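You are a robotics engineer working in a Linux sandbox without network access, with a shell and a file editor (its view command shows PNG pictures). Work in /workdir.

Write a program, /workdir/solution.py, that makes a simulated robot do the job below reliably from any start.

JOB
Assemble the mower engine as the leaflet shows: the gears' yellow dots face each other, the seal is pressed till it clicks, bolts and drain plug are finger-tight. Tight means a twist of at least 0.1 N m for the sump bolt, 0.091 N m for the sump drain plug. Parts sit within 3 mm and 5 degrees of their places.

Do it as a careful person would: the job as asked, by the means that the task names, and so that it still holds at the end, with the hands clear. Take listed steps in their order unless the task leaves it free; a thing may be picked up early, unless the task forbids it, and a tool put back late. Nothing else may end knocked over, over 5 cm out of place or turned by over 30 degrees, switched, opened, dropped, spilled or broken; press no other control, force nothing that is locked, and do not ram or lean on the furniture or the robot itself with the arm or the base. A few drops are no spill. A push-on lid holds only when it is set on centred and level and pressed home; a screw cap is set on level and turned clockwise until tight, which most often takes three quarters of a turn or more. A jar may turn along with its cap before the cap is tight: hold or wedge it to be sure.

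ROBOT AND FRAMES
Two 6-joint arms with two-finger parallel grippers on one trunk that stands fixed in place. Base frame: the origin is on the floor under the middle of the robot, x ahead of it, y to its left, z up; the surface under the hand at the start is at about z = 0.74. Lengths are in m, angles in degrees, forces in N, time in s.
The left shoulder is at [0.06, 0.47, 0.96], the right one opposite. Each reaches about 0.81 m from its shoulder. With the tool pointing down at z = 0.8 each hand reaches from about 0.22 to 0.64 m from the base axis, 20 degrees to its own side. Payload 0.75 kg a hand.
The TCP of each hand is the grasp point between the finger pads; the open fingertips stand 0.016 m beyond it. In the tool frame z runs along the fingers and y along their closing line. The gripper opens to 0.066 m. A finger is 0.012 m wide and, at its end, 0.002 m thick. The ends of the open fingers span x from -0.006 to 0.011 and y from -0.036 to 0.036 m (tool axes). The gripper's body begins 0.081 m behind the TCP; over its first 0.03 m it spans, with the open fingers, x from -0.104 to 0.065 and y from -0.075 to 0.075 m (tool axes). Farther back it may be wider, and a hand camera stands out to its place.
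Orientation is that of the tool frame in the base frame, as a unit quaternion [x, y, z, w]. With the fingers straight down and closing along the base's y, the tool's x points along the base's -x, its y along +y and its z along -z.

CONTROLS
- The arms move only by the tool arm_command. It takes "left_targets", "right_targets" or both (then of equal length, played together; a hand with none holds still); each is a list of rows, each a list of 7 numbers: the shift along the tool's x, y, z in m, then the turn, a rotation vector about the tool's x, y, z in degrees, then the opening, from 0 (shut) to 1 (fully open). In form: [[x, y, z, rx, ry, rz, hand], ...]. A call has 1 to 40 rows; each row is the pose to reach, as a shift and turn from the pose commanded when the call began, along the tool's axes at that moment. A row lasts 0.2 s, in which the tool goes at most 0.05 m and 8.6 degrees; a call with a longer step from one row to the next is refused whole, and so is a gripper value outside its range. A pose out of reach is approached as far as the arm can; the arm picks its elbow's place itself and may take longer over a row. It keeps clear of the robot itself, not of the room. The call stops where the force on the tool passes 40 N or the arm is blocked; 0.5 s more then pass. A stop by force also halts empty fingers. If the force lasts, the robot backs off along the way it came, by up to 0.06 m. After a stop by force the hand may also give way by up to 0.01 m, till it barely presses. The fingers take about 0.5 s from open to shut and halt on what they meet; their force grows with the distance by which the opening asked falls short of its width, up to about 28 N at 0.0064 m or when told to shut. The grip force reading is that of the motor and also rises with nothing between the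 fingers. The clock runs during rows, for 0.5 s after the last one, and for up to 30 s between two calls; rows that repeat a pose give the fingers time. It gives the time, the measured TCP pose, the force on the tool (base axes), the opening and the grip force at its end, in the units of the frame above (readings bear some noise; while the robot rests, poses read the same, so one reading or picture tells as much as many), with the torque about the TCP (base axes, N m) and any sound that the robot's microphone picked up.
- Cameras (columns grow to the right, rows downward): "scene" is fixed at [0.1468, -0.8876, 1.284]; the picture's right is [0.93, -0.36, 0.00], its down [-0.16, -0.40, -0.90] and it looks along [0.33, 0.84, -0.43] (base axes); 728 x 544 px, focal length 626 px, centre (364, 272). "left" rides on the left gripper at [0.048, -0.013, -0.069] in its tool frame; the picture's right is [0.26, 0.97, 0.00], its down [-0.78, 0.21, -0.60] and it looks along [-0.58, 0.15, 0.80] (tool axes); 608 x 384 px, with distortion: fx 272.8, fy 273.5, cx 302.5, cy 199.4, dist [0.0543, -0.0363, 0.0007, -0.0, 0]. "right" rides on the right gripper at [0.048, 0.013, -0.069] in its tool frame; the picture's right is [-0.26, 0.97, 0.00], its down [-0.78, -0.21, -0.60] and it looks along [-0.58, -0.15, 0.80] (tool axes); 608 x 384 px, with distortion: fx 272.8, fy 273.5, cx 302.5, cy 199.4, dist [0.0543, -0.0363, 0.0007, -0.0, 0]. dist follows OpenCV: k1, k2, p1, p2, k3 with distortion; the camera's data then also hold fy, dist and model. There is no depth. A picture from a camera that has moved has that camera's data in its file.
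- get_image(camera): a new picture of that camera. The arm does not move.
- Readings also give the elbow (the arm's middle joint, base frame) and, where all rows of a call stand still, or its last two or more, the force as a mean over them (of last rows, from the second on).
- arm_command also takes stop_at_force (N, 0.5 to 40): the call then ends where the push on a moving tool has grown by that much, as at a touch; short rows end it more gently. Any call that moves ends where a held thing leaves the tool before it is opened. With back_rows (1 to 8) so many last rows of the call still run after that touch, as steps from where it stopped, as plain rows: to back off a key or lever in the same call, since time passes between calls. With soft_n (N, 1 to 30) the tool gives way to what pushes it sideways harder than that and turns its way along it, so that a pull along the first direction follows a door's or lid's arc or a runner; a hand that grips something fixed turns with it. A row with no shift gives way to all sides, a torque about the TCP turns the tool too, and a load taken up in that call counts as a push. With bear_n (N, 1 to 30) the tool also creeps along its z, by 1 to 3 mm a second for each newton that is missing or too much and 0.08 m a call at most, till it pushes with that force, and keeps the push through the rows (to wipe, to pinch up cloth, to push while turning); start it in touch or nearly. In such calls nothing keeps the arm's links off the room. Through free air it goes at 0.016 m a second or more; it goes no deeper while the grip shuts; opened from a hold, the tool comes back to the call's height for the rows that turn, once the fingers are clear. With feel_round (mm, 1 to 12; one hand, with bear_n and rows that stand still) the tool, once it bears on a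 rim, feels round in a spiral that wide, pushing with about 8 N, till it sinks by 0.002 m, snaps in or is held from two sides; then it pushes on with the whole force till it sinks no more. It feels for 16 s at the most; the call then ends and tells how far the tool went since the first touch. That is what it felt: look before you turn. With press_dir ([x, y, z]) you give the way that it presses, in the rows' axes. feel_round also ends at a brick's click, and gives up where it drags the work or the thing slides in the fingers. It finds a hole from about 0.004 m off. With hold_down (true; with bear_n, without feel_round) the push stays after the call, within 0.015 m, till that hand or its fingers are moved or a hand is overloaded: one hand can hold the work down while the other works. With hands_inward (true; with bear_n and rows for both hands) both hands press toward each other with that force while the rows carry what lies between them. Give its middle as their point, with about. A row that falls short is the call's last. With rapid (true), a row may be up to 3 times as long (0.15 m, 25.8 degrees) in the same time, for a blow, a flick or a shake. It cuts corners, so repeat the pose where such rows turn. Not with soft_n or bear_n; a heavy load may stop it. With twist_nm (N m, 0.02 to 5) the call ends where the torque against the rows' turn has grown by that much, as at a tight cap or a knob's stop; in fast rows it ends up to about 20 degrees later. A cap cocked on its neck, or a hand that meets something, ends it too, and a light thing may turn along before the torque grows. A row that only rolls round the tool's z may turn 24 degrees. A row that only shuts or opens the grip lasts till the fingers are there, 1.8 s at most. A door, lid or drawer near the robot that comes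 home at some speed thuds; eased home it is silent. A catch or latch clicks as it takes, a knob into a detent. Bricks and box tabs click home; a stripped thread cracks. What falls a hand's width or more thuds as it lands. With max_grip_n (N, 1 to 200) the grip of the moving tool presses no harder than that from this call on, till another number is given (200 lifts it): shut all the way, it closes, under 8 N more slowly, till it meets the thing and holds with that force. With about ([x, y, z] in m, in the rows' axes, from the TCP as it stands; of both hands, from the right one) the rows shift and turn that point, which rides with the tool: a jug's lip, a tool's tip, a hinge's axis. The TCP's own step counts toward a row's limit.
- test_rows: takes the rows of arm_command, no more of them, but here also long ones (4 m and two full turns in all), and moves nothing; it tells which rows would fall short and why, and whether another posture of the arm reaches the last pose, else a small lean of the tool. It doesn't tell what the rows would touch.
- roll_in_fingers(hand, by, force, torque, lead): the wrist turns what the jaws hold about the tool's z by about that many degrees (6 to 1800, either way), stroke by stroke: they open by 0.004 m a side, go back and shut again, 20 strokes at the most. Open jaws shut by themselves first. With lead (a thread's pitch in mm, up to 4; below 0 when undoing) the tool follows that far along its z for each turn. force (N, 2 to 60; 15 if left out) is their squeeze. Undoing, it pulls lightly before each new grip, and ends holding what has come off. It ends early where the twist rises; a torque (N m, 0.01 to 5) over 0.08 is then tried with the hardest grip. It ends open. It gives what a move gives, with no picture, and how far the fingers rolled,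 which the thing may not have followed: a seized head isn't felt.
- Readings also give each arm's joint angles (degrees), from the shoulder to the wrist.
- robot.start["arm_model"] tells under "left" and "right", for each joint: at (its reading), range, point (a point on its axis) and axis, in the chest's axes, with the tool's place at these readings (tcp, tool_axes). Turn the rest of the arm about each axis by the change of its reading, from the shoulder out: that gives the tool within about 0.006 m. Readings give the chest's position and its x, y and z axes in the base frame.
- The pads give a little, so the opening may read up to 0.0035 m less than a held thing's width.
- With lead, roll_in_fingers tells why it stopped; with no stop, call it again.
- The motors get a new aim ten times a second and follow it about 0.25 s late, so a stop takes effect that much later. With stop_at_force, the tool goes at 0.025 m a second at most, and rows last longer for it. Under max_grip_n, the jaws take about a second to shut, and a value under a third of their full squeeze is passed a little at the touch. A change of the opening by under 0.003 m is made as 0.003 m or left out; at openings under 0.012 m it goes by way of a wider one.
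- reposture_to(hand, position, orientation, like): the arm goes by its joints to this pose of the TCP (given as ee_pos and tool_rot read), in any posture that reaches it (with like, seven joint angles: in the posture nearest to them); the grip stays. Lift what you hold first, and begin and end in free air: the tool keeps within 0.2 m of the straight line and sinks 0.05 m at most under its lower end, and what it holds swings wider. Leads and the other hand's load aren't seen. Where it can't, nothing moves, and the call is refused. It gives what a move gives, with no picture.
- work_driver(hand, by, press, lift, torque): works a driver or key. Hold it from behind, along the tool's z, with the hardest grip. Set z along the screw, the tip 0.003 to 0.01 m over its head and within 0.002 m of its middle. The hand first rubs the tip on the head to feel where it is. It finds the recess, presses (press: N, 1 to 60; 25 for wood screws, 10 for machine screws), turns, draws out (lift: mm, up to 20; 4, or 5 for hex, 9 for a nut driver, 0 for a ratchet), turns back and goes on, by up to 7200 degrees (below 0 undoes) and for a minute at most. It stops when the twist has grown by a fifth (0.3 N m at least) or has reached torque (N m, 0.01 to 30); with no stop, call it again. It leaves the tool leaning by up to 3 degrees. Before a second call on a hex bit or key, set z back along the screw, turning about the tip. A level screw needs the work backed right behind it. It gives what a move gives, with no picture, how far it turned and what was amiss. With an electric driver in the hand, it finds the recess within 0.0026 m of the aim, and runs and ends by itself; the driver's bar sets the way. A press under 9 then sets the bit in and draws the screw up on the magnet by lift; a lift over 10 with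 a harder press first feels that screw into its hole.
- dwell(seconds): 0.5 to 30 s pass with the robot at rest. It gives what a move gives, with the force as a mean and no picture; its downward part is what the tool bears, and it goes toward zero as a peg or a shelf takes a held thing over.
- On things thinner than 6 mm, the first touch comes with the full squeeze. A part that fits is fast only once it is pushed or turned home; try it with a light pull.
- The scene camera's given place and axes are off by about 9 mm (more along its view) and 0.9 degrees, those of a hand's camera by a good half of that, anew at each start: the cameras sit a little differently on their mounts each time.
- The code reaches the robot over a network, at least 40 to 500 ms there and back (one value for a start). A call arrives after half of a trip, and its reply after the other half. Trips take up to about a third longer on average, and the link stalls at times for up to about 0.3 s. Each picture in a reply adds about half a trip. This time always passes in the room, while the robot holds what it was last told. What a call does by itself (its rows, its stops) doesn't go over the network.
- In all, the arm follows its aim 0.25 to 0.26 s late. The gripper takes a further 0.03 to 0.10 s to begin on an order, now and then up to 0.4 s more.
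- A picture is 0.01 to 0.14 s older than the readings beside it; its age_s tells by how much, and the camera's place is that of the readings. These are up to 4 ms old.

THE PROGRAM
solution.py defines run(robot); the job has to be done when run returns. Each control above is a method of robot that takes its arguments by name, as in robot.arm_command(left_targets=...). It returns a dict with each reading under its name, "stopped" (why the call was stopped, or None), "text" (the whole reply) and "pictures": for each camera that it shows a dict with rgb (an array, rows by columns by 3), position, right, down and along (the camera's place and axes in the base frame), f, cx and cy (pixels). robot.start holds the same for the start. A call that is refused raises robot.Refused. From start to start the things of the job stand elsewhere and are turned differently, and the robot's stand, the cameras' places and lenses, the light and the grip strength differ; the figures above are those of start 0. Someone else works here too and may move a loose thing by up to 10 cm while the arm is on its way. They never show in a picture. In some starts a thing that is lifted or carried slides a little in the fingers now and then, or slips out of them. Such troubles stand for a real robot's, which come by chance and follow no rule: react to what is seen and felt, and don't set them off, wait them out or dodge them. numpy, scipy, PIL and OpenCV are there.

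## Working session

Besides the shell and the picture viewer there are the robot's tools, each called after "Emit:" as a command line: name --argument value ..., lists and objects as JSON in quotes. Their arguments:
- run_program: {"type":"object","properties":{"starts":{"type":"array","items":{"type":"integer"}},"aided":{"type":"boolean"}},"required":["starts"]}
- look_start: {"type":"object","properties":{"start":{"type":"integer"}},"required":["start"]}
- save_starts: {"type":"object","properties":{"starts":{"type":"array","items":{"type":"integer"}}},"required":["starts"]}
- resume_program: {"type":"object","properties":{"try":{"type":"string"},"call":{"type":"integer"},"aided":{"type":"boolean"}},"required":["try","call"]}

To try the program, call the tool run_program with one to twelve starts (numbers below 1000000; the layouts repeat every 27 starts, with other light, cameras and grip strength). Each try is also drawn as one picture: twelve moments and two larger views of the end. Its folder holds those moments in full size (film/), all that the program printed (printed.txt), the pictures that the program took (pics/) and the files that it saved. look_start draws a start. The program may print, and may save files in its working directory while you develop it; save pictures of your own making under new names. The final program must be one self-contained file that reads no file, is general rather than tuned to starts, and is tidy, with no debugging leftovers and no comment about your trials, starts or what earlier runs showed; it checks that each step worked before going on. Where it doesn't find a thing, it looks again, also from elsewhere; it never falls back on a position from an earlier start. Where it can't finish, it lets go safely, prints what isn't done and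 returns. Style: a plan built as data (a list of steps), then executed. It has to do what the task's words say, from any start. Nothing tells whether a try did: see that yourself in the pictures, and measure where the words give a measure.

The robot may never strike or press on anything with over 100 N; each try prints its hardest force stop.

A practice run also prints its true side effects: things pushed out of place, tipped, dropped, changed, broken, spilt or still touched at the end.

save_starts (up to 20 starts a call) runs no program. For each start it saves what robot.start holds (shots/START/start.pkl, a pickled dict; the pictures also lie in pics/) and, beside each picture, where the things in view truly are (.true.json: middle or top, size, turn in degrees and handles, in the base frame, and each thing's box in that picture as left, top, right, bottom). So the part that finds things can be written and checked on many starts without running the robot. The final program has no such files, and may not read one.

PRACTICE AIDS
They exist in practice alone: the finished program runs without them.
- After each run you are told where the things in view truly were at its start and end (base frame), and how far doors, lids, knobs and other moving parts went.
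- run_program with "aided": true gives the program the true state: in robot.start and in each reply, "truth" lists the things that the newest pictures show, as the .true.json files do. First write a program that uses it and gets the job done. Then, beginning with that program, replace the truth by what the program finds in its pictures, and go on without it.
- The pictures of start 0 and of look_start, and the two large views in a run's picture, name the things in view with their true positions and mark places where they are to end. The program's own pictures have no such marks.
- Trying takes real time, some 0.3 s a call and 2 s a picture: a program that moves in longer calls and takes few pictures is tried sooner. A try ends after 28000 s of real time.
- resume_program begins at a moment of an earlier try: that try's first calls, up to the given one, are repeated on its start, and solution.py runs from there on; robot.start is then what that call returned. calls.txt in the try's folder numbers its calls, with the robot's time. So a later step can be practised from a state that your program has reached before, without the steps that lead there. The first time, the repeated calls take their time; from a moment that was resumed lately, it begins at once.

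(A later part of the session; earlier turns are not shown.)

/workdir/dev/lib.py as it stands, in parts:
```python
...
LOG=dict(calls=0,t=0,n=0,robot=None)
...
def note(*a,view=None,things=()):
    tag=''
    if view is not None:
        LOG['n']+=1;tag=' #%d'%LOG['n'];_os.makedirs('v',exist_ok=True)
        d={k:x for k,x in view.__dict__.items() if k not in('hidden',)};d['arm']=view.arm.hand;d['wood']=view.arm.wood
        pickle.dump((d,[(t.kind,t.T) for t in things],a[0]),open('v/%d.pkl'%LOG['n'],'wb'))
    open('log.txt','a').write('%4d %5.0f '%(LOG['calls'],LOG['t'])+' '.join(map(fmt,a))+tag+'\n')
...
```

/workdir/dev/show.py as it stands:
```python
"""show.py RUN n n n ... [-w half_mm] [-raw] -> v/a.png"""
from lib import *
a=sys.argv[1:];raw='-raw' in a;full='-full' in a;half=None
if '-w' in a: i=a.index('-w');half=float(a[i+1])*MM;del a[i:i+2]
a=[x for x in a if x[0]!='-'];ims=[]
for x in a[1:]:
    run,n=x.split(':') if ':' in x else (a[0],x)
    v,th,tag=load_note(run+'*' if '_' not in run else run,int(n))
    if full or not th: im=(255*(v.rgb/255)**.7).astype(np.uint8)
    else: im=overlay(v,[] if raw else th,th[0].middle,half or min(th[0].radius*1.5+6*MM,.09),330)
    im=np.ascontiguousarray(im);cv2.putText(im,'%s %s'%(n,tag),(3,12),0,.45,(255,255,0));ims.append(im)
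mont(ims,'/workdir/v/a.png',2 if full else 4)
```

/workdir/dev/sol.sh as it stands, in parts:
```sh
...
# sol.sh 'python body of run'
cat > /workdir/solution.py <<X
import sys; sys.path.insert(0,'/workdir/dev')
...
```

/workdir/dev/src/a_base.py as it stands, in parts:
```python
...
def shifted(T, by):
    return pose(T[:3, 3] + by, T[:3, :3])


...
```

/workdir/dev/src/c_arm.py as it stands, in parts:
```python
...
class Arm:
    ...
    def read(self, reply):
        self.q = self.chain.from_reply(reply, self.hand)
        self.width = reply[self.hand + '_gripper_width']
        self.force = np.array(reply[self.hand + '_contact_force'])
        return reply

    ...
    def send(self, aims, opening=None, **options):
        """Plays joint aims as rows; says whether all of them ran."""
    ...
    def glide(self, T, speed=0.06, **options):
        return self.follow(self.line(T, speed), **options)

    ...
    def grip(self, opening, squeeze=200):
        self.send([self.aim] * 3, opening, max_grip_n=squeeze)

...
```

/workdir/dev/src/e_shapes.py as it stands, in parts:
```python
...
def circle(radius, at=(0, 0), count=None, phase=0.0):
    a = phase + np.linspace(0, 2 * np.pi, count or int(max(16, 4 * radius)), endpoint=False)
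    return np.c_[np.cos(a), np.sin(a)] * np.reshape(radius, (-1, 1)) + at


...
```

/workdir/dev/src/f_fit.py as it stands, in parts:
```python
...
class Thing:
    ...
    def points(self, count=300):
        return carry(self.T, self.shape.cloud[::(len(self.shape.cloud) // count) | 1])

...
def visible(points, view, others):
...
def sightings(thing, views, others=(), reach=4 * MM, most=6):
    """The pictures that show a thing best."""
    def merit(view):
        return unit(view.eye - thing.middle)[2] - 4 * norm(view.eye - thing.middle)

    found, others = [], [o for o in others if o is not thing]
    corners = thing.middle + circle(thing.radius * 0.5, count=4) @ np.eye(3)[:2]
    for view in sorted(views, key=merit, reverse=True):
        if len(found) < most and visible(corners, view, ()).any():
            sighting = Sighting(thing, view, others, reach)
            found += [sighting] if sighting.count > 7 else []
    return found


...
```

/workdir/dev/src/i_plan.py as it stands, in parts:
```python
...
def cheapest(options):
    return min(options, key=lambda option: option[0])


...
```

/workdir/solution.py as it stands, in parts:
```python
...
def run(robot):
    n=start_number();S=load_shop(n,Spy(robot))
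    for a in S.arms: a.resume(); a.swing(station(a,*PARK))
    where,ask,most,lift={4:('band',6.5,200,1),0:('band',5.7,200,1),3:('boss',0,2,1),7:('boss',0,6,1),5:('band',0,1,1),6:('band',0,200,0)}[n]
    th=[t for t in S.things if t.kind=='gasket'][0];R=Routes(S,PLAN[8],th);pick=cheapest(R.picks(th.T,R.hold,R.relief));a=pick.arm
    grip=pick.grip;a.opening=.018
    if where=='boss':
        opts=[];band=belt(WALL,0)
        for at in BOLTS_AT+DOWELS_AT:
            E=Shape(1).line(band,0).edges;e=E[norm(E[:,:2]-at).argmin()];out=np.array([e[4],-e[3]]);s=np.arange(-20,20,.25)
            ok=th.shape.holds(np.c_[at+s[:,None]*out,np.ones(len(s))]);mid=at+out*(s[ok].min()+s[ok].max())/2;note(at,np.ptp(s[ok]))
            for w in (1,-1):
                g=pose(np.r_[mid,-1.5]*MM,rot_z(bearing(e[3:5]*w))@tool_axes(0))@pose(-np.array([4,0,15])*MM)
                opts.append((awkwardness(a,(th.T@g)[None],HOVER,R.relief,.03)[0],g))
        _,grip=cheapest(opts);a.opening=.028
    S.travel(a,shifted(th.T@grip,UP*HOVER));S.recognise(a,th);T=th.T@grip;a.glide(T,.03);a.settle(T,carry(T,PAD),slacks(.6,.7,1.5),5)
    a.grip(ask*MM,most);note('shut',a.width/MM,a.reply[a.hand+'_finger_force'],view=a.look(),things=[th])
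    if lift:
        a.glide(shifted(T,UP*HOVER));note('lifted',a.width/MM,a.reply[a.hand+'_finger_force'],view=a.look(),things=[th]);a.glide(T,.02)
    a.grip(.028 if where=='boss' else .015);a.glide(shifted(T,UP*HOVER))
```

View /workdir/v/a.png

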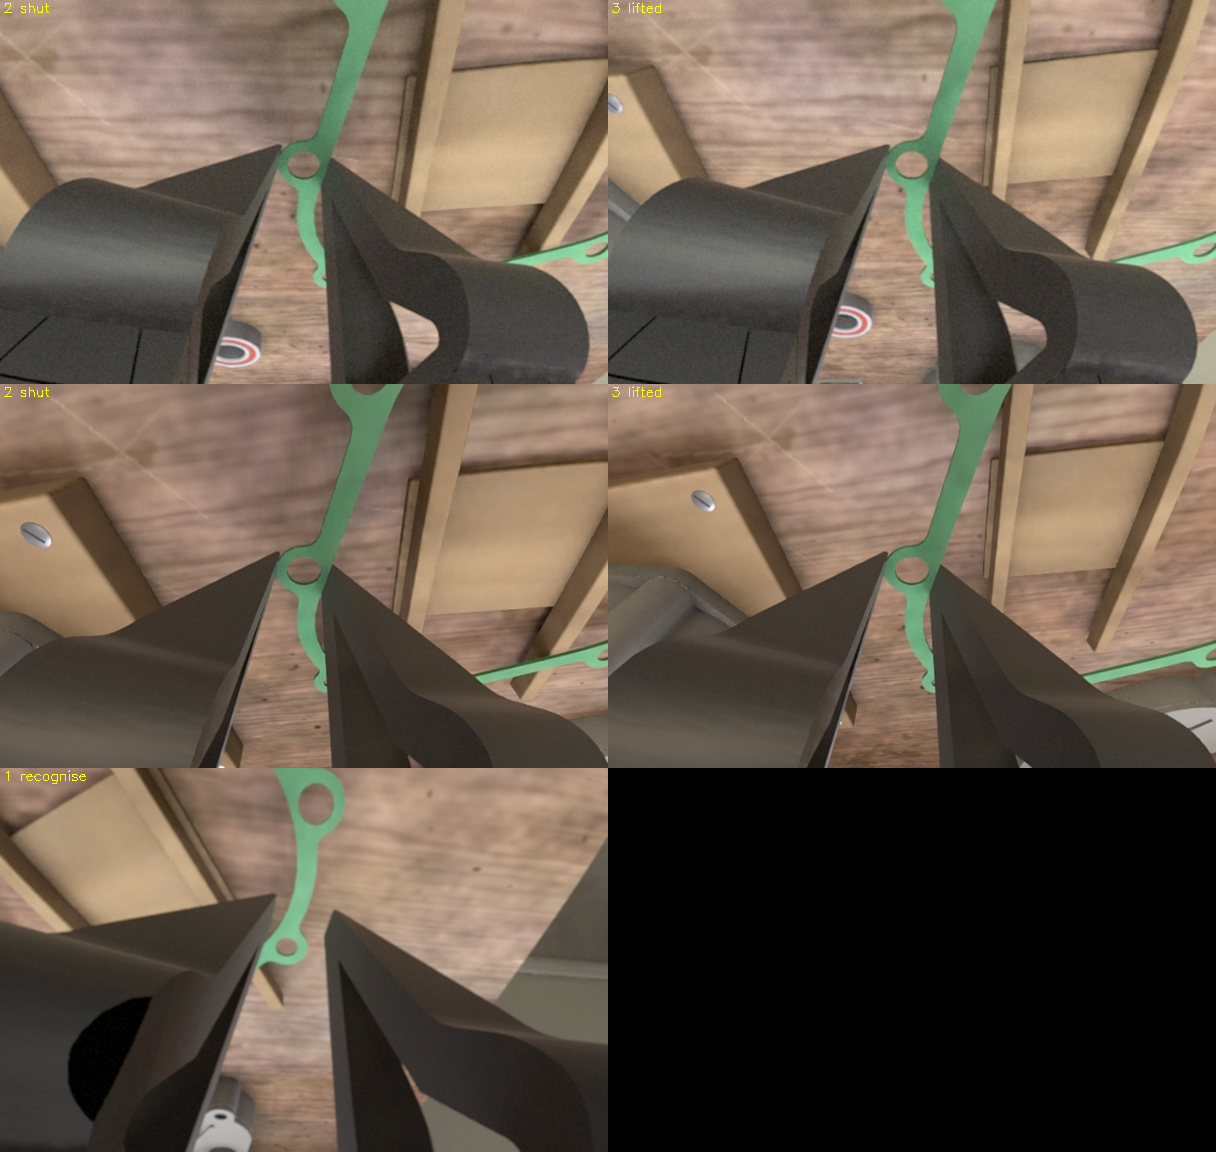

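```bash
cd /workdir
python - <<'E'
p='/workdir/dev/src/f_fit.py';s=open(p).read()
s=s.replace('''    corners = thing.middle + circle(thing.radius * 0.5, count=4) @ np.eye(3)[:2]
''','').replace("visible(corners, view, ()).any()","visible(thing.points(24), view, ()).any()")
open(p,'w').write(s)
s=open('/workdir/solution.py').read()
a=s.index("    where,ask");b=s.index("    th=[")
s=s[:a]+"    where,ask,most,lift={4:('boss',17.3,200,1),0:('boss',17.0,200,1),3:('boss',16.7,200,1),7:('boss',16.3,200,1),5:('boss',15.8,200,1),6:('boss',15,200,1)}[n]\n"+s[b:]
s=s.replace("a.grip(ask*MM,most)","a.grip(ask*MM+.0035);note('near',a.width/MM,a.reply[a.hand+'_finger_force']);a.grip(ask*MM,most)").replace(";note(at,np.ptp(s[ok]))","").replace("_,grip=cheapest(opts)","_,grip=cheapest(opts);note('site',grip[:2,3]/MM)")
open('/workdir/solution.py','w').write(s)
E
```

```text
(no output)
```

Emit:
run_program --starts '[4,0,3,7,5,6]' --aided true

```text
start 4: the program ran to its end; ended at 30 s after 20 calls; force stops 0; side effects: none; picture: runs/030_start4/film.png
truly, at the start (base frame, m): timing gear middle [0.26, -0.108, 0.747], turned 165.0 degrees; camshaft middle [0.522, -0.57, 0.778], turned 16.0 degrees; governor gear middle [0.314, -0.467, 0.749], turned 124.0 degrees; governor sleeve middle [0.291, -0.554, 0.749], turned 112.0 degrees; thrust washer middle [0.389, -0.548, 0.741], turned 93.0 degrees; ball bearing middle [0.345, -0.343, 0.746], turned -87.0 degrees; dowel pin middle [0.264, -0.176, 0.75], turned 145.0 degrees; dowel pin middle [0.262, -0.252, 0.75], turned 12.0 degrees; sump gasket middle [0.339, 0.195, 0.755], turned -99.0 degrees; sump cover middle [0.558, 0.199, 0.76], turned -98.0 degrees; drive pulley middle [0.38, -0.256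, 0.751], turned 173.0 degrees; oil seal middle [0.302, -0.233, 0.744], turned 6.0 degrees; sump drain plug middle [0.54, -0.153, 0.75], turned -6.0 degrees; sump bolt middle [0.46, 0.04, 0.746], turned 87.0 degrees; sump bolt middle [0.415, -0.332, 0.746], turned 117.0 degrees; sump bolt middle [0.594, -0.446, 0.747], turned -59.0 degrees
truly, at the end (base frame, m): camshaft middle [0.522, -0.57, 0.778], turned 16.0 degrees; governor gear middle [0.314, -0.467, 0.749], turned 124.0 degrees; governor sleeve middle [0.291, -0.554, 0.749], turned 112.0 degrees; thrust washer middle [0.389, -0.548, 0.741], turned 93.0 degrees; ball bearing middle [0.345, -0.343, 0.746], turned -87.0 degrees; dowel pin middle [0.264, -0.176, 0.75], turned 145.0 degrees; dowel pin middle [0.262, -0.252, 0.75], turned 12.0 degrees; sump gasket middle [0.334, 0.192, 0.755], turned -103.0 degrees; sump cover middle [0.558, 0.199, 0.76], turned -98.0 degrees; drive pulley middle [0.38, -0.256, 0.751], turned 173.0 degrees; oil seal middle [0.302, -0.233, 0.744], turned 6.0 degrees; sump bolt middle [0.46, 0.04, 0.746], turned 87.0 degrees; sump bolt middle [0.415, -0.332, 0.746], turned 117.0 degrees; sump bolt middle [0.594, -0.446, 0.747], turned -59.0 degrees; sump bolt middle [0.532, -0.231, 0.747], turned 174.0 degrees; gasket rest middle [0.339, 0.19, 0.747], turned -99.0 degrees

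start 0: the program ran to its end; ended at 27 s after 17 calls; force stops 0; side effects: none; picture: runs/030_start0/film.png
truly, at the start (base frame, m): timing gear middle [0.321, -0.13, 0.747], turned 56.0 degrees; camshaft middle [0.602, -0.079, 0.778], turned 105.0 degrees; governor gear middle [0.34, -0.286, 0.749], turned 101.0 degrees; governor sleeve middle [0.498, -0.42, 0.749], turned 20.0 degrees; thrust washer middle [0.413, -0.202, 0.741], turned 61.0 degrees; ball bearing middle [0.447, -0.086, 0.746], turned 23.0 degrees; dowel pin middle [0.307, -0.367, 0.75], turned 51.0 degrees; dowel pin middle [0.368, -0.218, 0.75], turned 77.0 degrees; sump gasket middle [0.4, 0.309, 0.755], turned -119.0 degrees; sump cover middle [0.642, 0.371, 0.76], turned 68.0 degrees; drive pulley middle [0.741, -0.351, 0.751], turned -69.0 degrees; oil seal middle [0.436, -0.171, 0.744], turned 70.0 degrees; sump drain plug middle [0.39, -0.393, 0.75], turned 127.0 degrees; sump bolt middle [0.679, -0.244, 0.746], turned -24.0 degrees; sump bolt middle [0.322, -0.012, 0.746], turned -134.0 degrees; sump bolt middle [0.65, -0.324, 0.747], turned 106.0 degrees
truly, at the end (base frame, m): timing gear middle [0.321, -0.13, 0.747], turned 56.0 degrees; camshaft middle [0.602, -0.079, 0.778], turned 105.0 degrees; governor gear middle [0.34, -0.286, 0.749], turned 101.0 degrees; governor sleeve middle [0.498, -0.42, 0.749], turned 20.0 degrees; thrust washer middle [0.413, -0.202, 0.741], turned 61.0 degrees; ball bearing middle [0.447, -0.086, 0.746], turned 23.0 degrees; dowel pin middle [0.307, -0.367, 0.75], turned 51.0 degrees; dowel pin middle [0.368, -0.218, 0.75], turned 77.0 degrees; sump gasket middle [0.4, 0.308, 0.755], turned -119.0 degrees; sump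 cover middle [0.642, 0.371, 0.76], turned 68.0 degrees; drive pulley middle [0.741, -0.351, 0.751], turned -69.0 degrees; oil seal middle [0.436, -0.171, 0.744], turned 70.0 degrees; sump drain plug middle [0.39, -0.393, 0.75], turned 127.0 degrees; sump bolt middle [0.679, -0.244, 0.746], turned -24.0 degrees; sump bolt middle [0.322, -0.012, 0.746], turned -134.0 degrees; sump bolt middle [0.65, -0.324, 0.747], turned 106.0 degrees

start 3: the program ran to its end; ended at 28 s after 17 calls; force stops 0; side effects: en gasket broken; picture: runs/030_start3/film.png
truly, at the start (base frame, m): timing gear middle [0.431, -0.2, 0.747], turned -153.0 degrees; camshaft middle [0.643, -0.378, 0.778], turned 62.0 degrees; governor gear middle [0.609, -0.122, 0.749], turned 91.0 degrees; governor sleeve middle [0.516, -0.434, 0.749], turned 118.0 degrees; thrust washer middle [0.43, -0.125, 0.741], turned -10.0 degrees; ball bearing middle [0.534, 0.173, 0.746], turned -38.0 degrees; dowel pin middle [0.559, -0.444, 0.75], turned 126.0 degrees; dowel pin middle [0.401, -0.267, 0.75], turned -92.0 degrees; sump gasket middle [0.377, 0.305, 0.755], turned -84.0 degrees; sump cover middle [0.664, 0.33, 0.76], turned -114.0 degrees; drive pulley middle [0.327, -0.439, 0.751], turned 175.0 degrees; oil seal middle [0.317, -0.353, 0.744], turned -114.0 degrees; sump drain plug middle [0.337, -0.234, 0.75], turned 18.0 degrees; sump bolt middle [0.427, -0.329, 0.746], turned -43.0 degrees; sump bolt middle [0.452, 0.155, 0.746], turned -86.0 degrees; sump bolt middle [0.357, -0.162, 0.747], turned -169.0 degrees
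truly, at the end (base frame, m): timing gear middle [0.431, -0.2, 0.747], turned -153.0 degrees; camshaft middle [0.643, -0.378, 0.778], turned 62.0 degrees; governor gear middle [0.609, -0.122, 0.749], turned 91.0 degrees; governor sleeve middle [0.516, -0.434, 0.749], turned 118.0 degrees; thrust washer middle [0.43, -0.125, 0.741], turned -10.0 degrees; ball bearing middle [0.534, 0.173, 0.746], turned -38.0 degrees; dowel pin middle [0.559, -0.444, 0.75], turned 126.0 degrees; dowel pin middle [0.401, -0.267, 0.75], turned -92.0 degrees; sump gasket middle [0.376, 0.306, 0.755], turned -84.0 degrees; sump cover middle [0.664, 0.33, 0.76], turned -114.0 degrees; drive pulley middle [0.327, -0.439, 0.751], turned 175.0 degrees; oil seal middle [0.317, -0.353, 0.744], turned -114.0 degrees; sump drain plug middle [0.337, -0.234, 0.75], turned 18.0 degrees; sump bolt middle [0.427, -0.329, 0.746], turned -43.0 degrees; sump bolt middle [0.357, -0.162, 0.747], turned -169.0 degrees; gasket rest middle [0.378, 0.3, 0.747], turned -84.0 degrees

start 7: the program ran to its end; ended at 29 s after 17 calls; force stops 0; side effects: none; picture: runs/030_start7/film.png
truly, at the start (base frame, m): timing gear middle [0.618, -0.174, 0.747], turned -110.0 degrees; camshaft middle [0.564, -0.33, 0.778], turned 91.0 degrees; governor gear middle [0.322, -0.185, 0.749], turned -92.0 degrees; governor sleeve middle [0.431, -0.394, 0.749], turned -49.0 degrees; thrust washer middle [0.392, -0.131, 0.741], turned 80.0 degrees; ball bearing middle [0.314, 0.038, 0.746], turned -105.0 degrees; dowel pin middle [0.539, -0.408, 0.75], turned 111.0 degrees; dowel pin middle [0.357, -0.267, 0.75], turned -9.0 degrees; sump gasket middle [0.398, 0.311, 0.755], turned -93.0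 degrees; sump cover middle [0.618, 0.372, 0.76], turned 98.0 degrees; drive pulley middle [0.318, -0.384, 0.751], turned 15.0 degrees; oil seal middle [0.422, -0.201, 0.744], turned 137.0 degrees; sump drain plug middle [0.309, -0.024, 0.75], turned 34.0 degrees; sump bolt middle [0.618, -0.025, 0.747], turned 128.0 degrees; sump bolt middle [0.645, -0.261, 0.747], turned -136.0 degrees; sump bolt middle [0.561, -0.033, 0.747], turned -131.0 degrees
truly, at the end (base frame, m): timing gear middle [0.618, -0.174, 0.747], turned -110.0 degrees; camshaft middle [0.564, -0.33, 0.778], turned 91.0 degrees; governor gear middle [0.322, -0.185, 0.749], turned -92.0 degrees; governor sleeve middle [0.431, -0.394, 0.749], turned -49.0 degrees; thrust washer middle [0.392, -0.131, 0.741], turned 80.0 degrees; ball bearing middle [0.314, 0.038, 0.746], turned -105.0 degrees; dowel pin middle [0.539, -0.408, 0.75], turned 111.0 degrees; dowel pin middle [0.357, -0.267, 0.75], turned -9.0 degrees; sump gasket middle [0.399, 0.311, 0.755], turned -92.0 degrees; sump cover middle [0.618, 0.372, 0.76], turned 98.0 degrees; drive pulley middle [0.318, -0.384, 0.751], turned 15.0 degrees; oil seal middle [0.422, -0.201, 0.744], turned 137.0 degrees; sump drain plug middle [0.309, -0.024, 0.75], turned 34.0 degrees; sump bolt middle [0.618, -0.025, 0.747], turned 128.0 degrees; sump bolt middle [0.645, -0.261, 0.747], turned -136.0 degrees; sump bolt middle [0.372, -0.307, 0.747], turned 152.0 degrees

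start 5: the program ran to its end; ended at 25 s after 17 calls; force stops 0; side effects: en gasket broken; picture: runs/030_start5/film.png
truly, at the start (base frame, m): timing gear middle [0.601, -0.142, 0.747], turned 157.0 degrees; camshaft middle [0.554, -0.473, 0.778], turned -76.0 degrees; governor gear middle [0.366, -0.385, 0.749], turned 124.0 degrees; governor sleeve middle [0.312, -0.197, 0.749], turned 48.0 degrees; thrust washer middle [0.361, -0.204, 0.741], turned -53.0 degrees; ball bearing middle [0.326, -0.277, 0.746], turned -65.0 degrees; dowel pin middle [0.531, -0.162, 0.75], turned -13.0 degrees; dowel pin middle [0.451, -0.397, 0.754], turned 94.0 degrees; sump gasket middle [0.414, 0.235, 0.755], turned -125.0 degrees; sump cover middle [0.678, 0.283, 0.76], turned 149.0 degrees; drive pulley middle [0.453, -0.511, 0.751], turned -22.0 degrees; oil seal middle [0.674, -0.373, 0.744], turned 150.0 degrees; sump drain plug middle [0.654, -0.406, 0.75], turned 56.0 degrees; sump bolt middle [0.345, -0.137, 0.746], turned 154.0 degrees; sump bolt middle [0.316, 0.055, 0.747], turned -68.0 degrees; sump bolt middle [0.442, -0.22, 0.747], turned -92.0 degrees
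truly, at the end (base frame, m): timing gear middle [0.601, -0.142, 0.747], turned 157.0 degrees; camshaft middle [0.554, -0.473, 0.778], turned -76.0 degrees; governor gear middle [0.366, -0.385, 0.749], turned 124.0 degrees; governor sleeve middle [0.312, -0.197, 0.749], turned 48.0 degrees; thrust washer middle [0.361, -0.204, 0.741], turned -53.0 degrees; ball bearing middle [0.326, -0.277, 0.746], turned -65.0 degrees; dowel pin middle [0.531, -0.162, 0.75], turned -13.0 degrees; dowel pin middle [0.451, -0.397, 0.754], turned 94.0 degrees; sump gasket middle [0.414, 0.237, 0.755], turned -125.0 degrees; sump cover middle [0.678, 0.283, 0.76], turned 149.0 degrees; drive pulley middle [0.453, -0.511, 0.751], turned -22.0 degrees; oil seal middle [0.674, -0.373, 0.744], turned 150.0 degrees; sump drain plug middle [0.654, -0.406, 0.75], turned 56.0 degrees; sump bolt middle [0.345, -0.137, 0.746], turned 154.0 degrees; sump bolt middle [0.316, 0.055, 0.747], turned -68.0 degrees; sump bolt middle [0.442, -0.22, 0.747], turned -92.0 degrees

start 6: the program ran to its end; ended at 28 s after 15 calls; force stops 0; side effects: en gasket broken; picture: runs/030_start6/film.png
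truly, at the start (base frame, m): timing gear middle [0.278, -0.077, 0.747], turned 128.0 degrees; camshaft middle [0.482, -0.058, 0.778], turned 109.0 degrees; governor gear middle [0.384, -0.101, 0.749], turned -48.0 degrees; governor sleeve middle [0.339, -0.381, 0.749], turned 82.0 degrees; thrust washer middle [0.352, -0.274, 0.741], turned 156.0 degrees; ball bearing middle [0.264, 0.163, 0.746], turned -12.0 degrees; dowel pin middle [0.531, -0.411, 0.75], turned -6.0 degrees; dowel pin middle [0.573, -0.027, 0.75], turned 175.0 degrees; sump gasket middle [0.377, 0.357, 0.755], turned -62.0 degrees; sump cover middle [0.604, 0.337, 0.76], turned -173.0 degrees; drive pulley middle [0.29, -0.349, 0.751], turned 88.0 degrees; oil seal middle [0.703, -0.325, 0.744], turned 109.0 degrees; sump drain plug middle [0.48, -0.41, 0.75], turned 68.0 degrees; sump bolt middle [0.359, -0.421, 0.746], turned -147.0 degrees; sump bolt middle [0.485, -0.364, 0.746], turned -140.0 degrees; sump bolt middle [0.263, -0.151, 0.747], turned -120.0 degrees
truly, at the end (base frame, m): timing gear middle [0.278, -0.077, 0.747], turned 128.0 degrees; camshaft middle [0.482, -0.058, 0.778], turned 109.0 degrees; governor gear middle [0.384, -0.101, 0.749], turned -48.0 degrees; governor sleeve middle [0.339, -0.381, 0.749], turned 82.0 degrees; thrust washer middle [0.352, -0.274, 0.741], turned 156.0 degrees; ball bearing middle [0.264, 0.163, 0.746], turned -12.0 degrees; dowel pin middle [0.531, -0.411, 0.75], turned -6.0 degrees; dowel pin middle [0.573, -0.027, 0.75], turned 175.0 degrees; sump gasket middle [0.375, 0.358, 0.755], turned -63.0 degrees; sump cover middle [0.604, 0.337, 0.76], turned -173.0 degrees; drive pulley middle [0.29, -0.349, 0.751], turned 88.0 degrees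; oil seal middle [0.703, -0.325, 0.744], turned 109.0 degrees; sump drain plug middle [0.48, -0.41, 0.75], turned 68.0 degrees; sump bolt middle [0.359, -0.421, 0.746], turned -147.0 degrees; sump bolt middle [0.485, -0.364, 0.746], turned -140.0 degrees; sump bolt middle [0.263, -0.151, 0.747], turned -120.0 degrees
```

```bash
cd /workdir; for n in 4 0 3 7 5 6; do echo $n; grep  "site\|near\|shut\|lifted" runs/030_start$n/log.txt; done; cd dev; python show.py 030_start4 3 030_start0:3 030_start3:3 030_start7:3 030_start5:3 030_start6:3 -full
```

```text
4
   4     8 site [-48.7 34.4]
  13    22 near 21.10 0.10
  15    23 shut 17.90 3.30 #2
  17    24 lifted 17.90 3.00 #3
0
   4     9 site [-0.5 -101.4]
  10    18 near 21.00 0.10
  12    19 shut 17.60 1.80 #2
  14    21 lifted 17.60 2.00 #3
3
   4     9 site [-0.5 -101.4]
  10    19 near 20.00 0.10
  12    20 shut 16.50 33.20 #2
  14    22 lifted 16.50 33.40 #3
7
   4    10 site [-0.5 -101.4]
  10    20 near 20.00 0.10
  12    21 shut 17.40 4.40 #2
  14    23 lifted 17.40 4.10 #3
5
   4     8 site [-0.5 -101.4]
  10    18 near 18.90 0.00
  12    19 shut 17.30 9.30 #2
  14    20 lifted 17.30 8.80 #3
6
   4     9 site [-0.5 -101.4]
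   8    18 near 18.10 0.10
  10    19 shut 17.00 11.90 #2
  12    21 lifted 17.00 12.30 #3
```

```bash
cd /workdir
python - <<'E'
s=open('/workdir/solution.py').read()
a=s.index("    a.grip(ask*MM+")
s=s[:a]+'''    def g(w,**k):
        t=LOG['t'];a.send([a.aim]*k.pop('n',3),w*MM,**k);return '%.1f/%.1f/%.1f(%.1fs)'%(w,a.width/MM,a.reply[a.hand+'_finger_force'],LOG['t']-t)
    for frm in (28,22,20.2):
        for ask in (17.4,17,16.7,16.4,16): note(g(frm),g(ask))
    for ask in (17.4,17,16.7,16.4,16): note('k200',g(ask+3.5,max_grip_n=200),g(ask,max_grip_n=200))
    for ask in (17.4,17,16.7,16.4,16,14,0): note('k3',g(24,max_grip_n=3),g(ask,n=1),g(ask,n=1))
    note('small',g(24,max_grip_n=200),*[g(w) for w in (22,21,20,19,18,17.5,17,16.5,16,15.5)])
    g(28);a.glide(shifted(T,UP*HOVER))
'''
open('/workdir/solution.py','w').write(s)
E
```

```text
(no output)
```

Emit:
run_program --starts '[3,7]' --aided true

```text
start 3: the program ran to its end; ended at 118 s after 83 calls; force stops 0; side effects: en gasket broken; picture: runs/031_start3/film.png
truly, at the start (base frame, m): timing gear middle [0.431, -0.2, 0.747], turned -153.0 degrees; camshaft middle [0.643, -0.378, 0.778], turned 62.0 degrees; governor gear middle [0.609, -0.122, 0.749], turned 91.0 degrees; governor sleeve middle [0.516, -0.434, 0.749], turned 118.0 degrees; thrust washer middle [0.43, -0.125, 0.741], turned -10.0 degrees; ball bearing middle [0.534, 0.173, 0.746], turned -38.0 degrees; dowel pin middle [0.559, -0.444, 0.75], turned 126.0 degrees; dowel pin middle [0.401, -0.267, 0.75], turned -92.0 degrees; sump gasket middle [0.377, 0.305, 0.755], turned -84.0 degrees; sump cover middle [0.664, 0.33, 0.76], turned -114.0 degrees; drive pulley middle [0.327, -0.439, 0.751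], turned 175.0 degrees; oil seal middle [0.317, -0.353, 0.744], turned -114.0 degrees; sump drain plug middle [0.337, -0.234, 0.75], turned 18.0 degrees; sump bolt middle [0.427, -0.329, 0.746], turned -43.0 degrees; sump bolt middle [0.452, 0.155, 0.746], turned -86.0 degrees; sump bolt middle [0.357, -0.162, 0.747], turned -169.0 degrees
truly, at the end (base frame, m): timing gear middle [0.431, -0.2, 0.747], turned -153.0 degrees; camshaft middle [0.643, -0.378, 0.778], turned 62.0 degrees; governor gear middle [0.609, -0.122, 0.749], turned 91.0 degrees; governor sleeve middle [0.516, -0.434, 0.749], turned 118.0 degrees; thrust washer middle [0.43, -0.125, 0.741], turned -10.0 degrees; ball bearing middle [0.534, 0.173, 0.746], turned -38.0 degrees; dowel pin middle [0.559, -0.444, 0.75], turned 126.0 degrees; dowel pin middle [0.401, -0.267, 0.75], turned -92.0 degrees; sump gasket middle [0.376, 0.304, 0.755], turned -84.0 degrees; sump cover middle [0.664, 0.33, 0.76], turned -114.0 degrees; drive pulley middle [0.327, -0.439, 0.751], turned 175.0 degrees; oil seal middle [0.317, -0.353, 0.744], turned -114.0 degrees; sump drain plug middle [0.337, -0.234, 0.75], turned 18.0 degrees; sump bolt middle [0.427, -0.329, 0.746], turned -43.0 degrees; sump bolt middle [0.357, -0.162, 0.747], turned -169.0 degrees; gasket rest middle [0.378, 0.3, 0.747], turned -84.0 degrees

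start 7: the program ran to its end; ended at 125 s after 84 calls; force stops 0; side effects: en gasket broken; picture: runs/031_start7/film.png
truly, at the start (base frame, m): timing gear middle [0.618, -0.174, 0.747], turned -110.0 degrees; camshaft middle [0.564, -0.33, 0.778], turned 91.0 degrees; governor gear middle [0.322, -0.185, 0.749], turned -92.0 degrees; governor sleeve middle [0.431, -0.394, 0.749], turned -49.0 degrees; thrust washer middle [0.392, -0.131, 0.741], turned 80.0 degrees; ball bearing middle [0.314, 0.038, 0.746], turned -105.0 degrees; dowel pin middle [0.539, -0.408, 0.75], turned 111.0 degrees; dowel pin middle [0.357, -0.267, 0.75], turned -9.0 degrees; sump gasket middle [0.398, 0.311, 0.755], turned -93.0 degrees; sump cover middle [0.618, 0.372, 0.76], turned 98.0 degrees; drive pulley middle [0.318, -0.384, 0.751], turned 15.0 degrees; oil seal middle [0.422, -0.201, 0.744], turned 137.0 degrees; sump drain plug middle [0.309, -0.024, 0.75], turned 34.0 degrees; sump bolt middle [0.618, -0.025, 0.747], turned 128.0 degrees; sump bolt middle [0.645, -0.261, 0.747], turned -136.0 degrees; sump bolt middle [0.561, -0.033, 0.747], turned -131.0 degrees
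truly, at the end (base frame, m): timing gear middle [0.618, -0.174, 0.747], turned -110.0 degrees; camshaft middle [0.564, -0.33, 0.778], turned 91.0 degrees; governor gear middle [0.322, -0.185, 0.749], turned -92.0 degrees; governor sleeve middle [0.431, -0.394, 0.749], turned -49.0 degrees; thrust washer middle [0.392, -0.131, 0.741], turned 80.0 degrees; ball bearing middle [0.314, 0.038, 0.746], turned -105.0 degrees; dowel pin middle [0.539, -0.408, 0.75], turned 111.0 degrees; dowel pin middle [0.357, -0.267, 0.75], turned -9.0 degrees; sump gasket middle [0.365, 0.309, 0.749], turned -69.0 degrees; sump cover middle [0.618, 0.372, 0.76], turned 98.0 degrees; drive pulley middle [0.318, -0.384, 0.751], turned 15.0 degrees; oil seal middle [0.422, -0.201, 0.744], turned 137.0 degrees; sump drain plug middle [0.309, -0.024, 0.75], turned 34.0 degrees; sump bolt middle [0.618, -0.025, 0.747], turned 128.0 degrees; sump bolt middle [0.645, -0.261, 0.747], turned -136.0 degrees; sump bolt middle [0.372, -0.307, 0.747], turned 152.0 degrees
```

```bash
cd /workdir; for n in 3 7; do echo $n; tail -28 runs/031_start$n/log.txt|cut -c11-; done; grep -v "^left_\|^right_\|^chest\|^t: \|^---\|^$\|joints allow" runs/031_start3/texts.txt | sort | uniq -c | sort -rn | head
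```

```text
3
 28.0/28.1/0.0(1.3s) 17.4/17.7/2.2(1.5s)
 28.0/27.5/0.0(1.6s) 17.0/17.4/3.4(1.5s)
 28.0/27.5/0.1(1.3s) 16.7/17.4/3.1(1.5s)
 28.0/27.5/0.1(1.6s) 16.4/17.4/7.0(1.7s)
 28.0/28.4/0.1(1.3s) 16.0/17.1/9.2(1.7s)
 22.0/22.3/0.1(1.4s) 17.4/17.7/1.7(1.5s)
 22.0/21.5/0.0(1.5s) 17.0/17.4/2.8(1.6s)
 22.0/21.5/0.0(1.5s) 16.7/17.4/3.1(1.3s)
 22.0/21.5/0.1(1.5s) 16.4/17.4/3.9(1.8s)
 22.0/22.3/0.1(1.5s) 16.0/17.1/9.3(1.5s)
 20.2/20.0/0.0(1.3s) 17.4/17.7/1.7(1.4s)
 20.2/20.6/0.1(1.3s) 17.0/16.5/0.0(1.3s)
 20.2/20.6/0.1(1.3s) 16.7/16.5/0.0(1.4s)
 20.2/20.6/0.0(1.3s) 16.4/16.8/0.0(1.6s)
 20.2/20.6/0.0(1.3s) 16.0/15.7/0.2(1.5s)
 k200 20.9/20.6/0.0(1.5s) 17.4/17.7/0.0(1.4s)
 k200 20.5/20.6/0.0(1.3s) 17.0/16.8/0.1(1.3s)
 k200 20.2/20.6/0.0(1.4s) 16.7/16.8/0.0(1.3s)
 k200 19.9/19.7/0.0(1.5s) 16.4/16.8/0.0(1.3s)
 k200 19.5/19.7/0.0(1.4s) 16.0/15.7/0.1(1.3s)
 k3 24.0/23.8/0.0(1.3s) 17.4/16.8/0.1(1.1s) 17.4/16.8/0.0(0.9s)
 k3 24.0/23.8/0.0(1.5s) 17.0/18.0/0.1(1.2s) 17.0/18.0/0.1(0.9s)
 k3 24.0/24.1/0.0(1.5s) 16.7/17.1/0.1(1.1s) 16.7/17.1/0.0(1.0s)
 k3 24.0/24.1/0.0(1.3s) 16.4/17.1/0.0(1.1s) 16.4/17.1/0.1(0.9s)
 k3 24.0/24.1/0.0(1.5s) 16.0/17.1/0.0(1.4s) 16.0/17.1/0.1(0.9s)
 k3 24.0/24.1/0.1(1.3s) 14.0/13.9/0.0(1.3s) 14.0/13.9/0.0(0.9s)
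 k3 24.0/24.1/0.0(1.4s) 0.0/0.0/6.3(2.1s) 0.0/0.0/6.3(0.9s)
 small 24.0/24.1/0.0(1.5s) 22.0/20.9/0.1(1.3s) 21.0/20.9/0.0(1.4s) 20.0/20.9/0.1(1.3s) 19.0/18.0/0.1(1.3s) 18.0/18.0/0.0(1.3s) 17.5/18.0/0.1(1.4s) 17.0/18.0/0.1(1.3s) 16.5/18.0/0.0(1.3s) 16.0/15.1/0.2(1.3s) 15.5/15.1/0.1(1.4s)
7
 28.0/28.1/0.0(1.4s) 17.4/17.7/1.6(1.5s)
 28.0/27.5/0.1(1.6s) 17.0/17.4/2.5(1.4s)
 28.0/27.5/0.1(1.6s) 16.7/17.4/2.9(1.5s)
 28.0/27.5/0.1(1.7s) 16.4/17.4/3.9(2.1s)
 28.0/28.4/0.0(1.6s) 16.0/17.4/5.5(1.6s)
 22.0/22.3/0.1(1.6s) 17.4/17.4/0.0(1.5s)
 22.0/22.3/0.1(1.6s) 17.0/17.4/0.1(1.4s)
 22.0/22.3/0.0(1.6s) 16.7/16.5/0.1(1.6s)
 22.0/22.3/0.0(1.5s) 16.4/16.5/0.0(1.4s)
 22.0/22.3/0.0(1.4s) 16.0/16.5/0.0(1.6s)
 20.2/20.3/0.0(1.3s) 17.4/17.4/0.1(1.4s)
 20.2/20.3/0.0(1.4s) 17.0/17.4/0.0(1.4s)
 20.2/20.3/0.1(1.6s) 16.7/16.5/0.1(1.4s)
 20.2/20.3/0.1(1.4s) 16.4/16.5/0.1(1.4s)
 20.2/20.3/0.0(1.4s) 16.0/16.5/0.1(1.6s)
 k200 20.9/21.5/0.0(1.6s) 17.4/17.4/0.2(1.4s)
 k200 20.5/20.3/0.0(1.4s) 17.0/17.4/0.2(1.4s)
 k200 20.2/20.3/0.0(1.4s) 16.7/16.5/0.0(1.4s)
 k200 19.9/20.3/0.2(1.3s) 16.4/16.5/0.1(1.4s)
 k200 19.5/19.4/0.0(1.4s) 16.0/16.5/0.1(1.4s)
 k3 24.0/24.4/0.0(1.6s) 17.4/17.4/0.2(1.0s) 17.4/17.4/0.0(1.0s)
 k3 24.0/24.4/0.0(1.5s) 17.0/17.4/0.2(1.2s) 17.0/17.4/0.1(1.0s)
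 k3 24.0/24.4/0.1(1.6s) 16.7/17.4/0.1(1.2s) 16.7/17.4/0.0(1.0s)
 k3 24.0/24.4/0.0(1.6s) 16.4/17.4/0.1(1.2s) 16.4/17.4/0.0(1.0s)
 k3 24.0/24.4/0.1(1.6s) 16.0/17.4/0.2(1.3s) 16.0/17.4/0.1(1.0s)
 k3 24.0/24.4/0.1(1.6s) 14.0/14.5/0.0(1.3s) 14.0/14.5/0.0(1.0s)
 k3 24.0/24.4/0.1(1.4s) 0.0/0.0/1.7(2.4s) 0.0/0.0/1.6(1.0s)
 small 24.0/24.1/0.1(1.6s) 22.0/20.9/0.0(1.3s) 21.0/20.9/0.0(1.4s) 20.0/20.9/0.0(1.4s) 19.0/18.0/0.1(1.4s) 18.0/18.0/0.1(1.4s) 17.5/18.0/0.0(1.4s) 17.0/18.0/0.1(1.3s) 16.5/18.0/0.1(1.4s) 16.0/15.1/0.1(1.4s) 15.5/15.1/0.0(1.3s)
```

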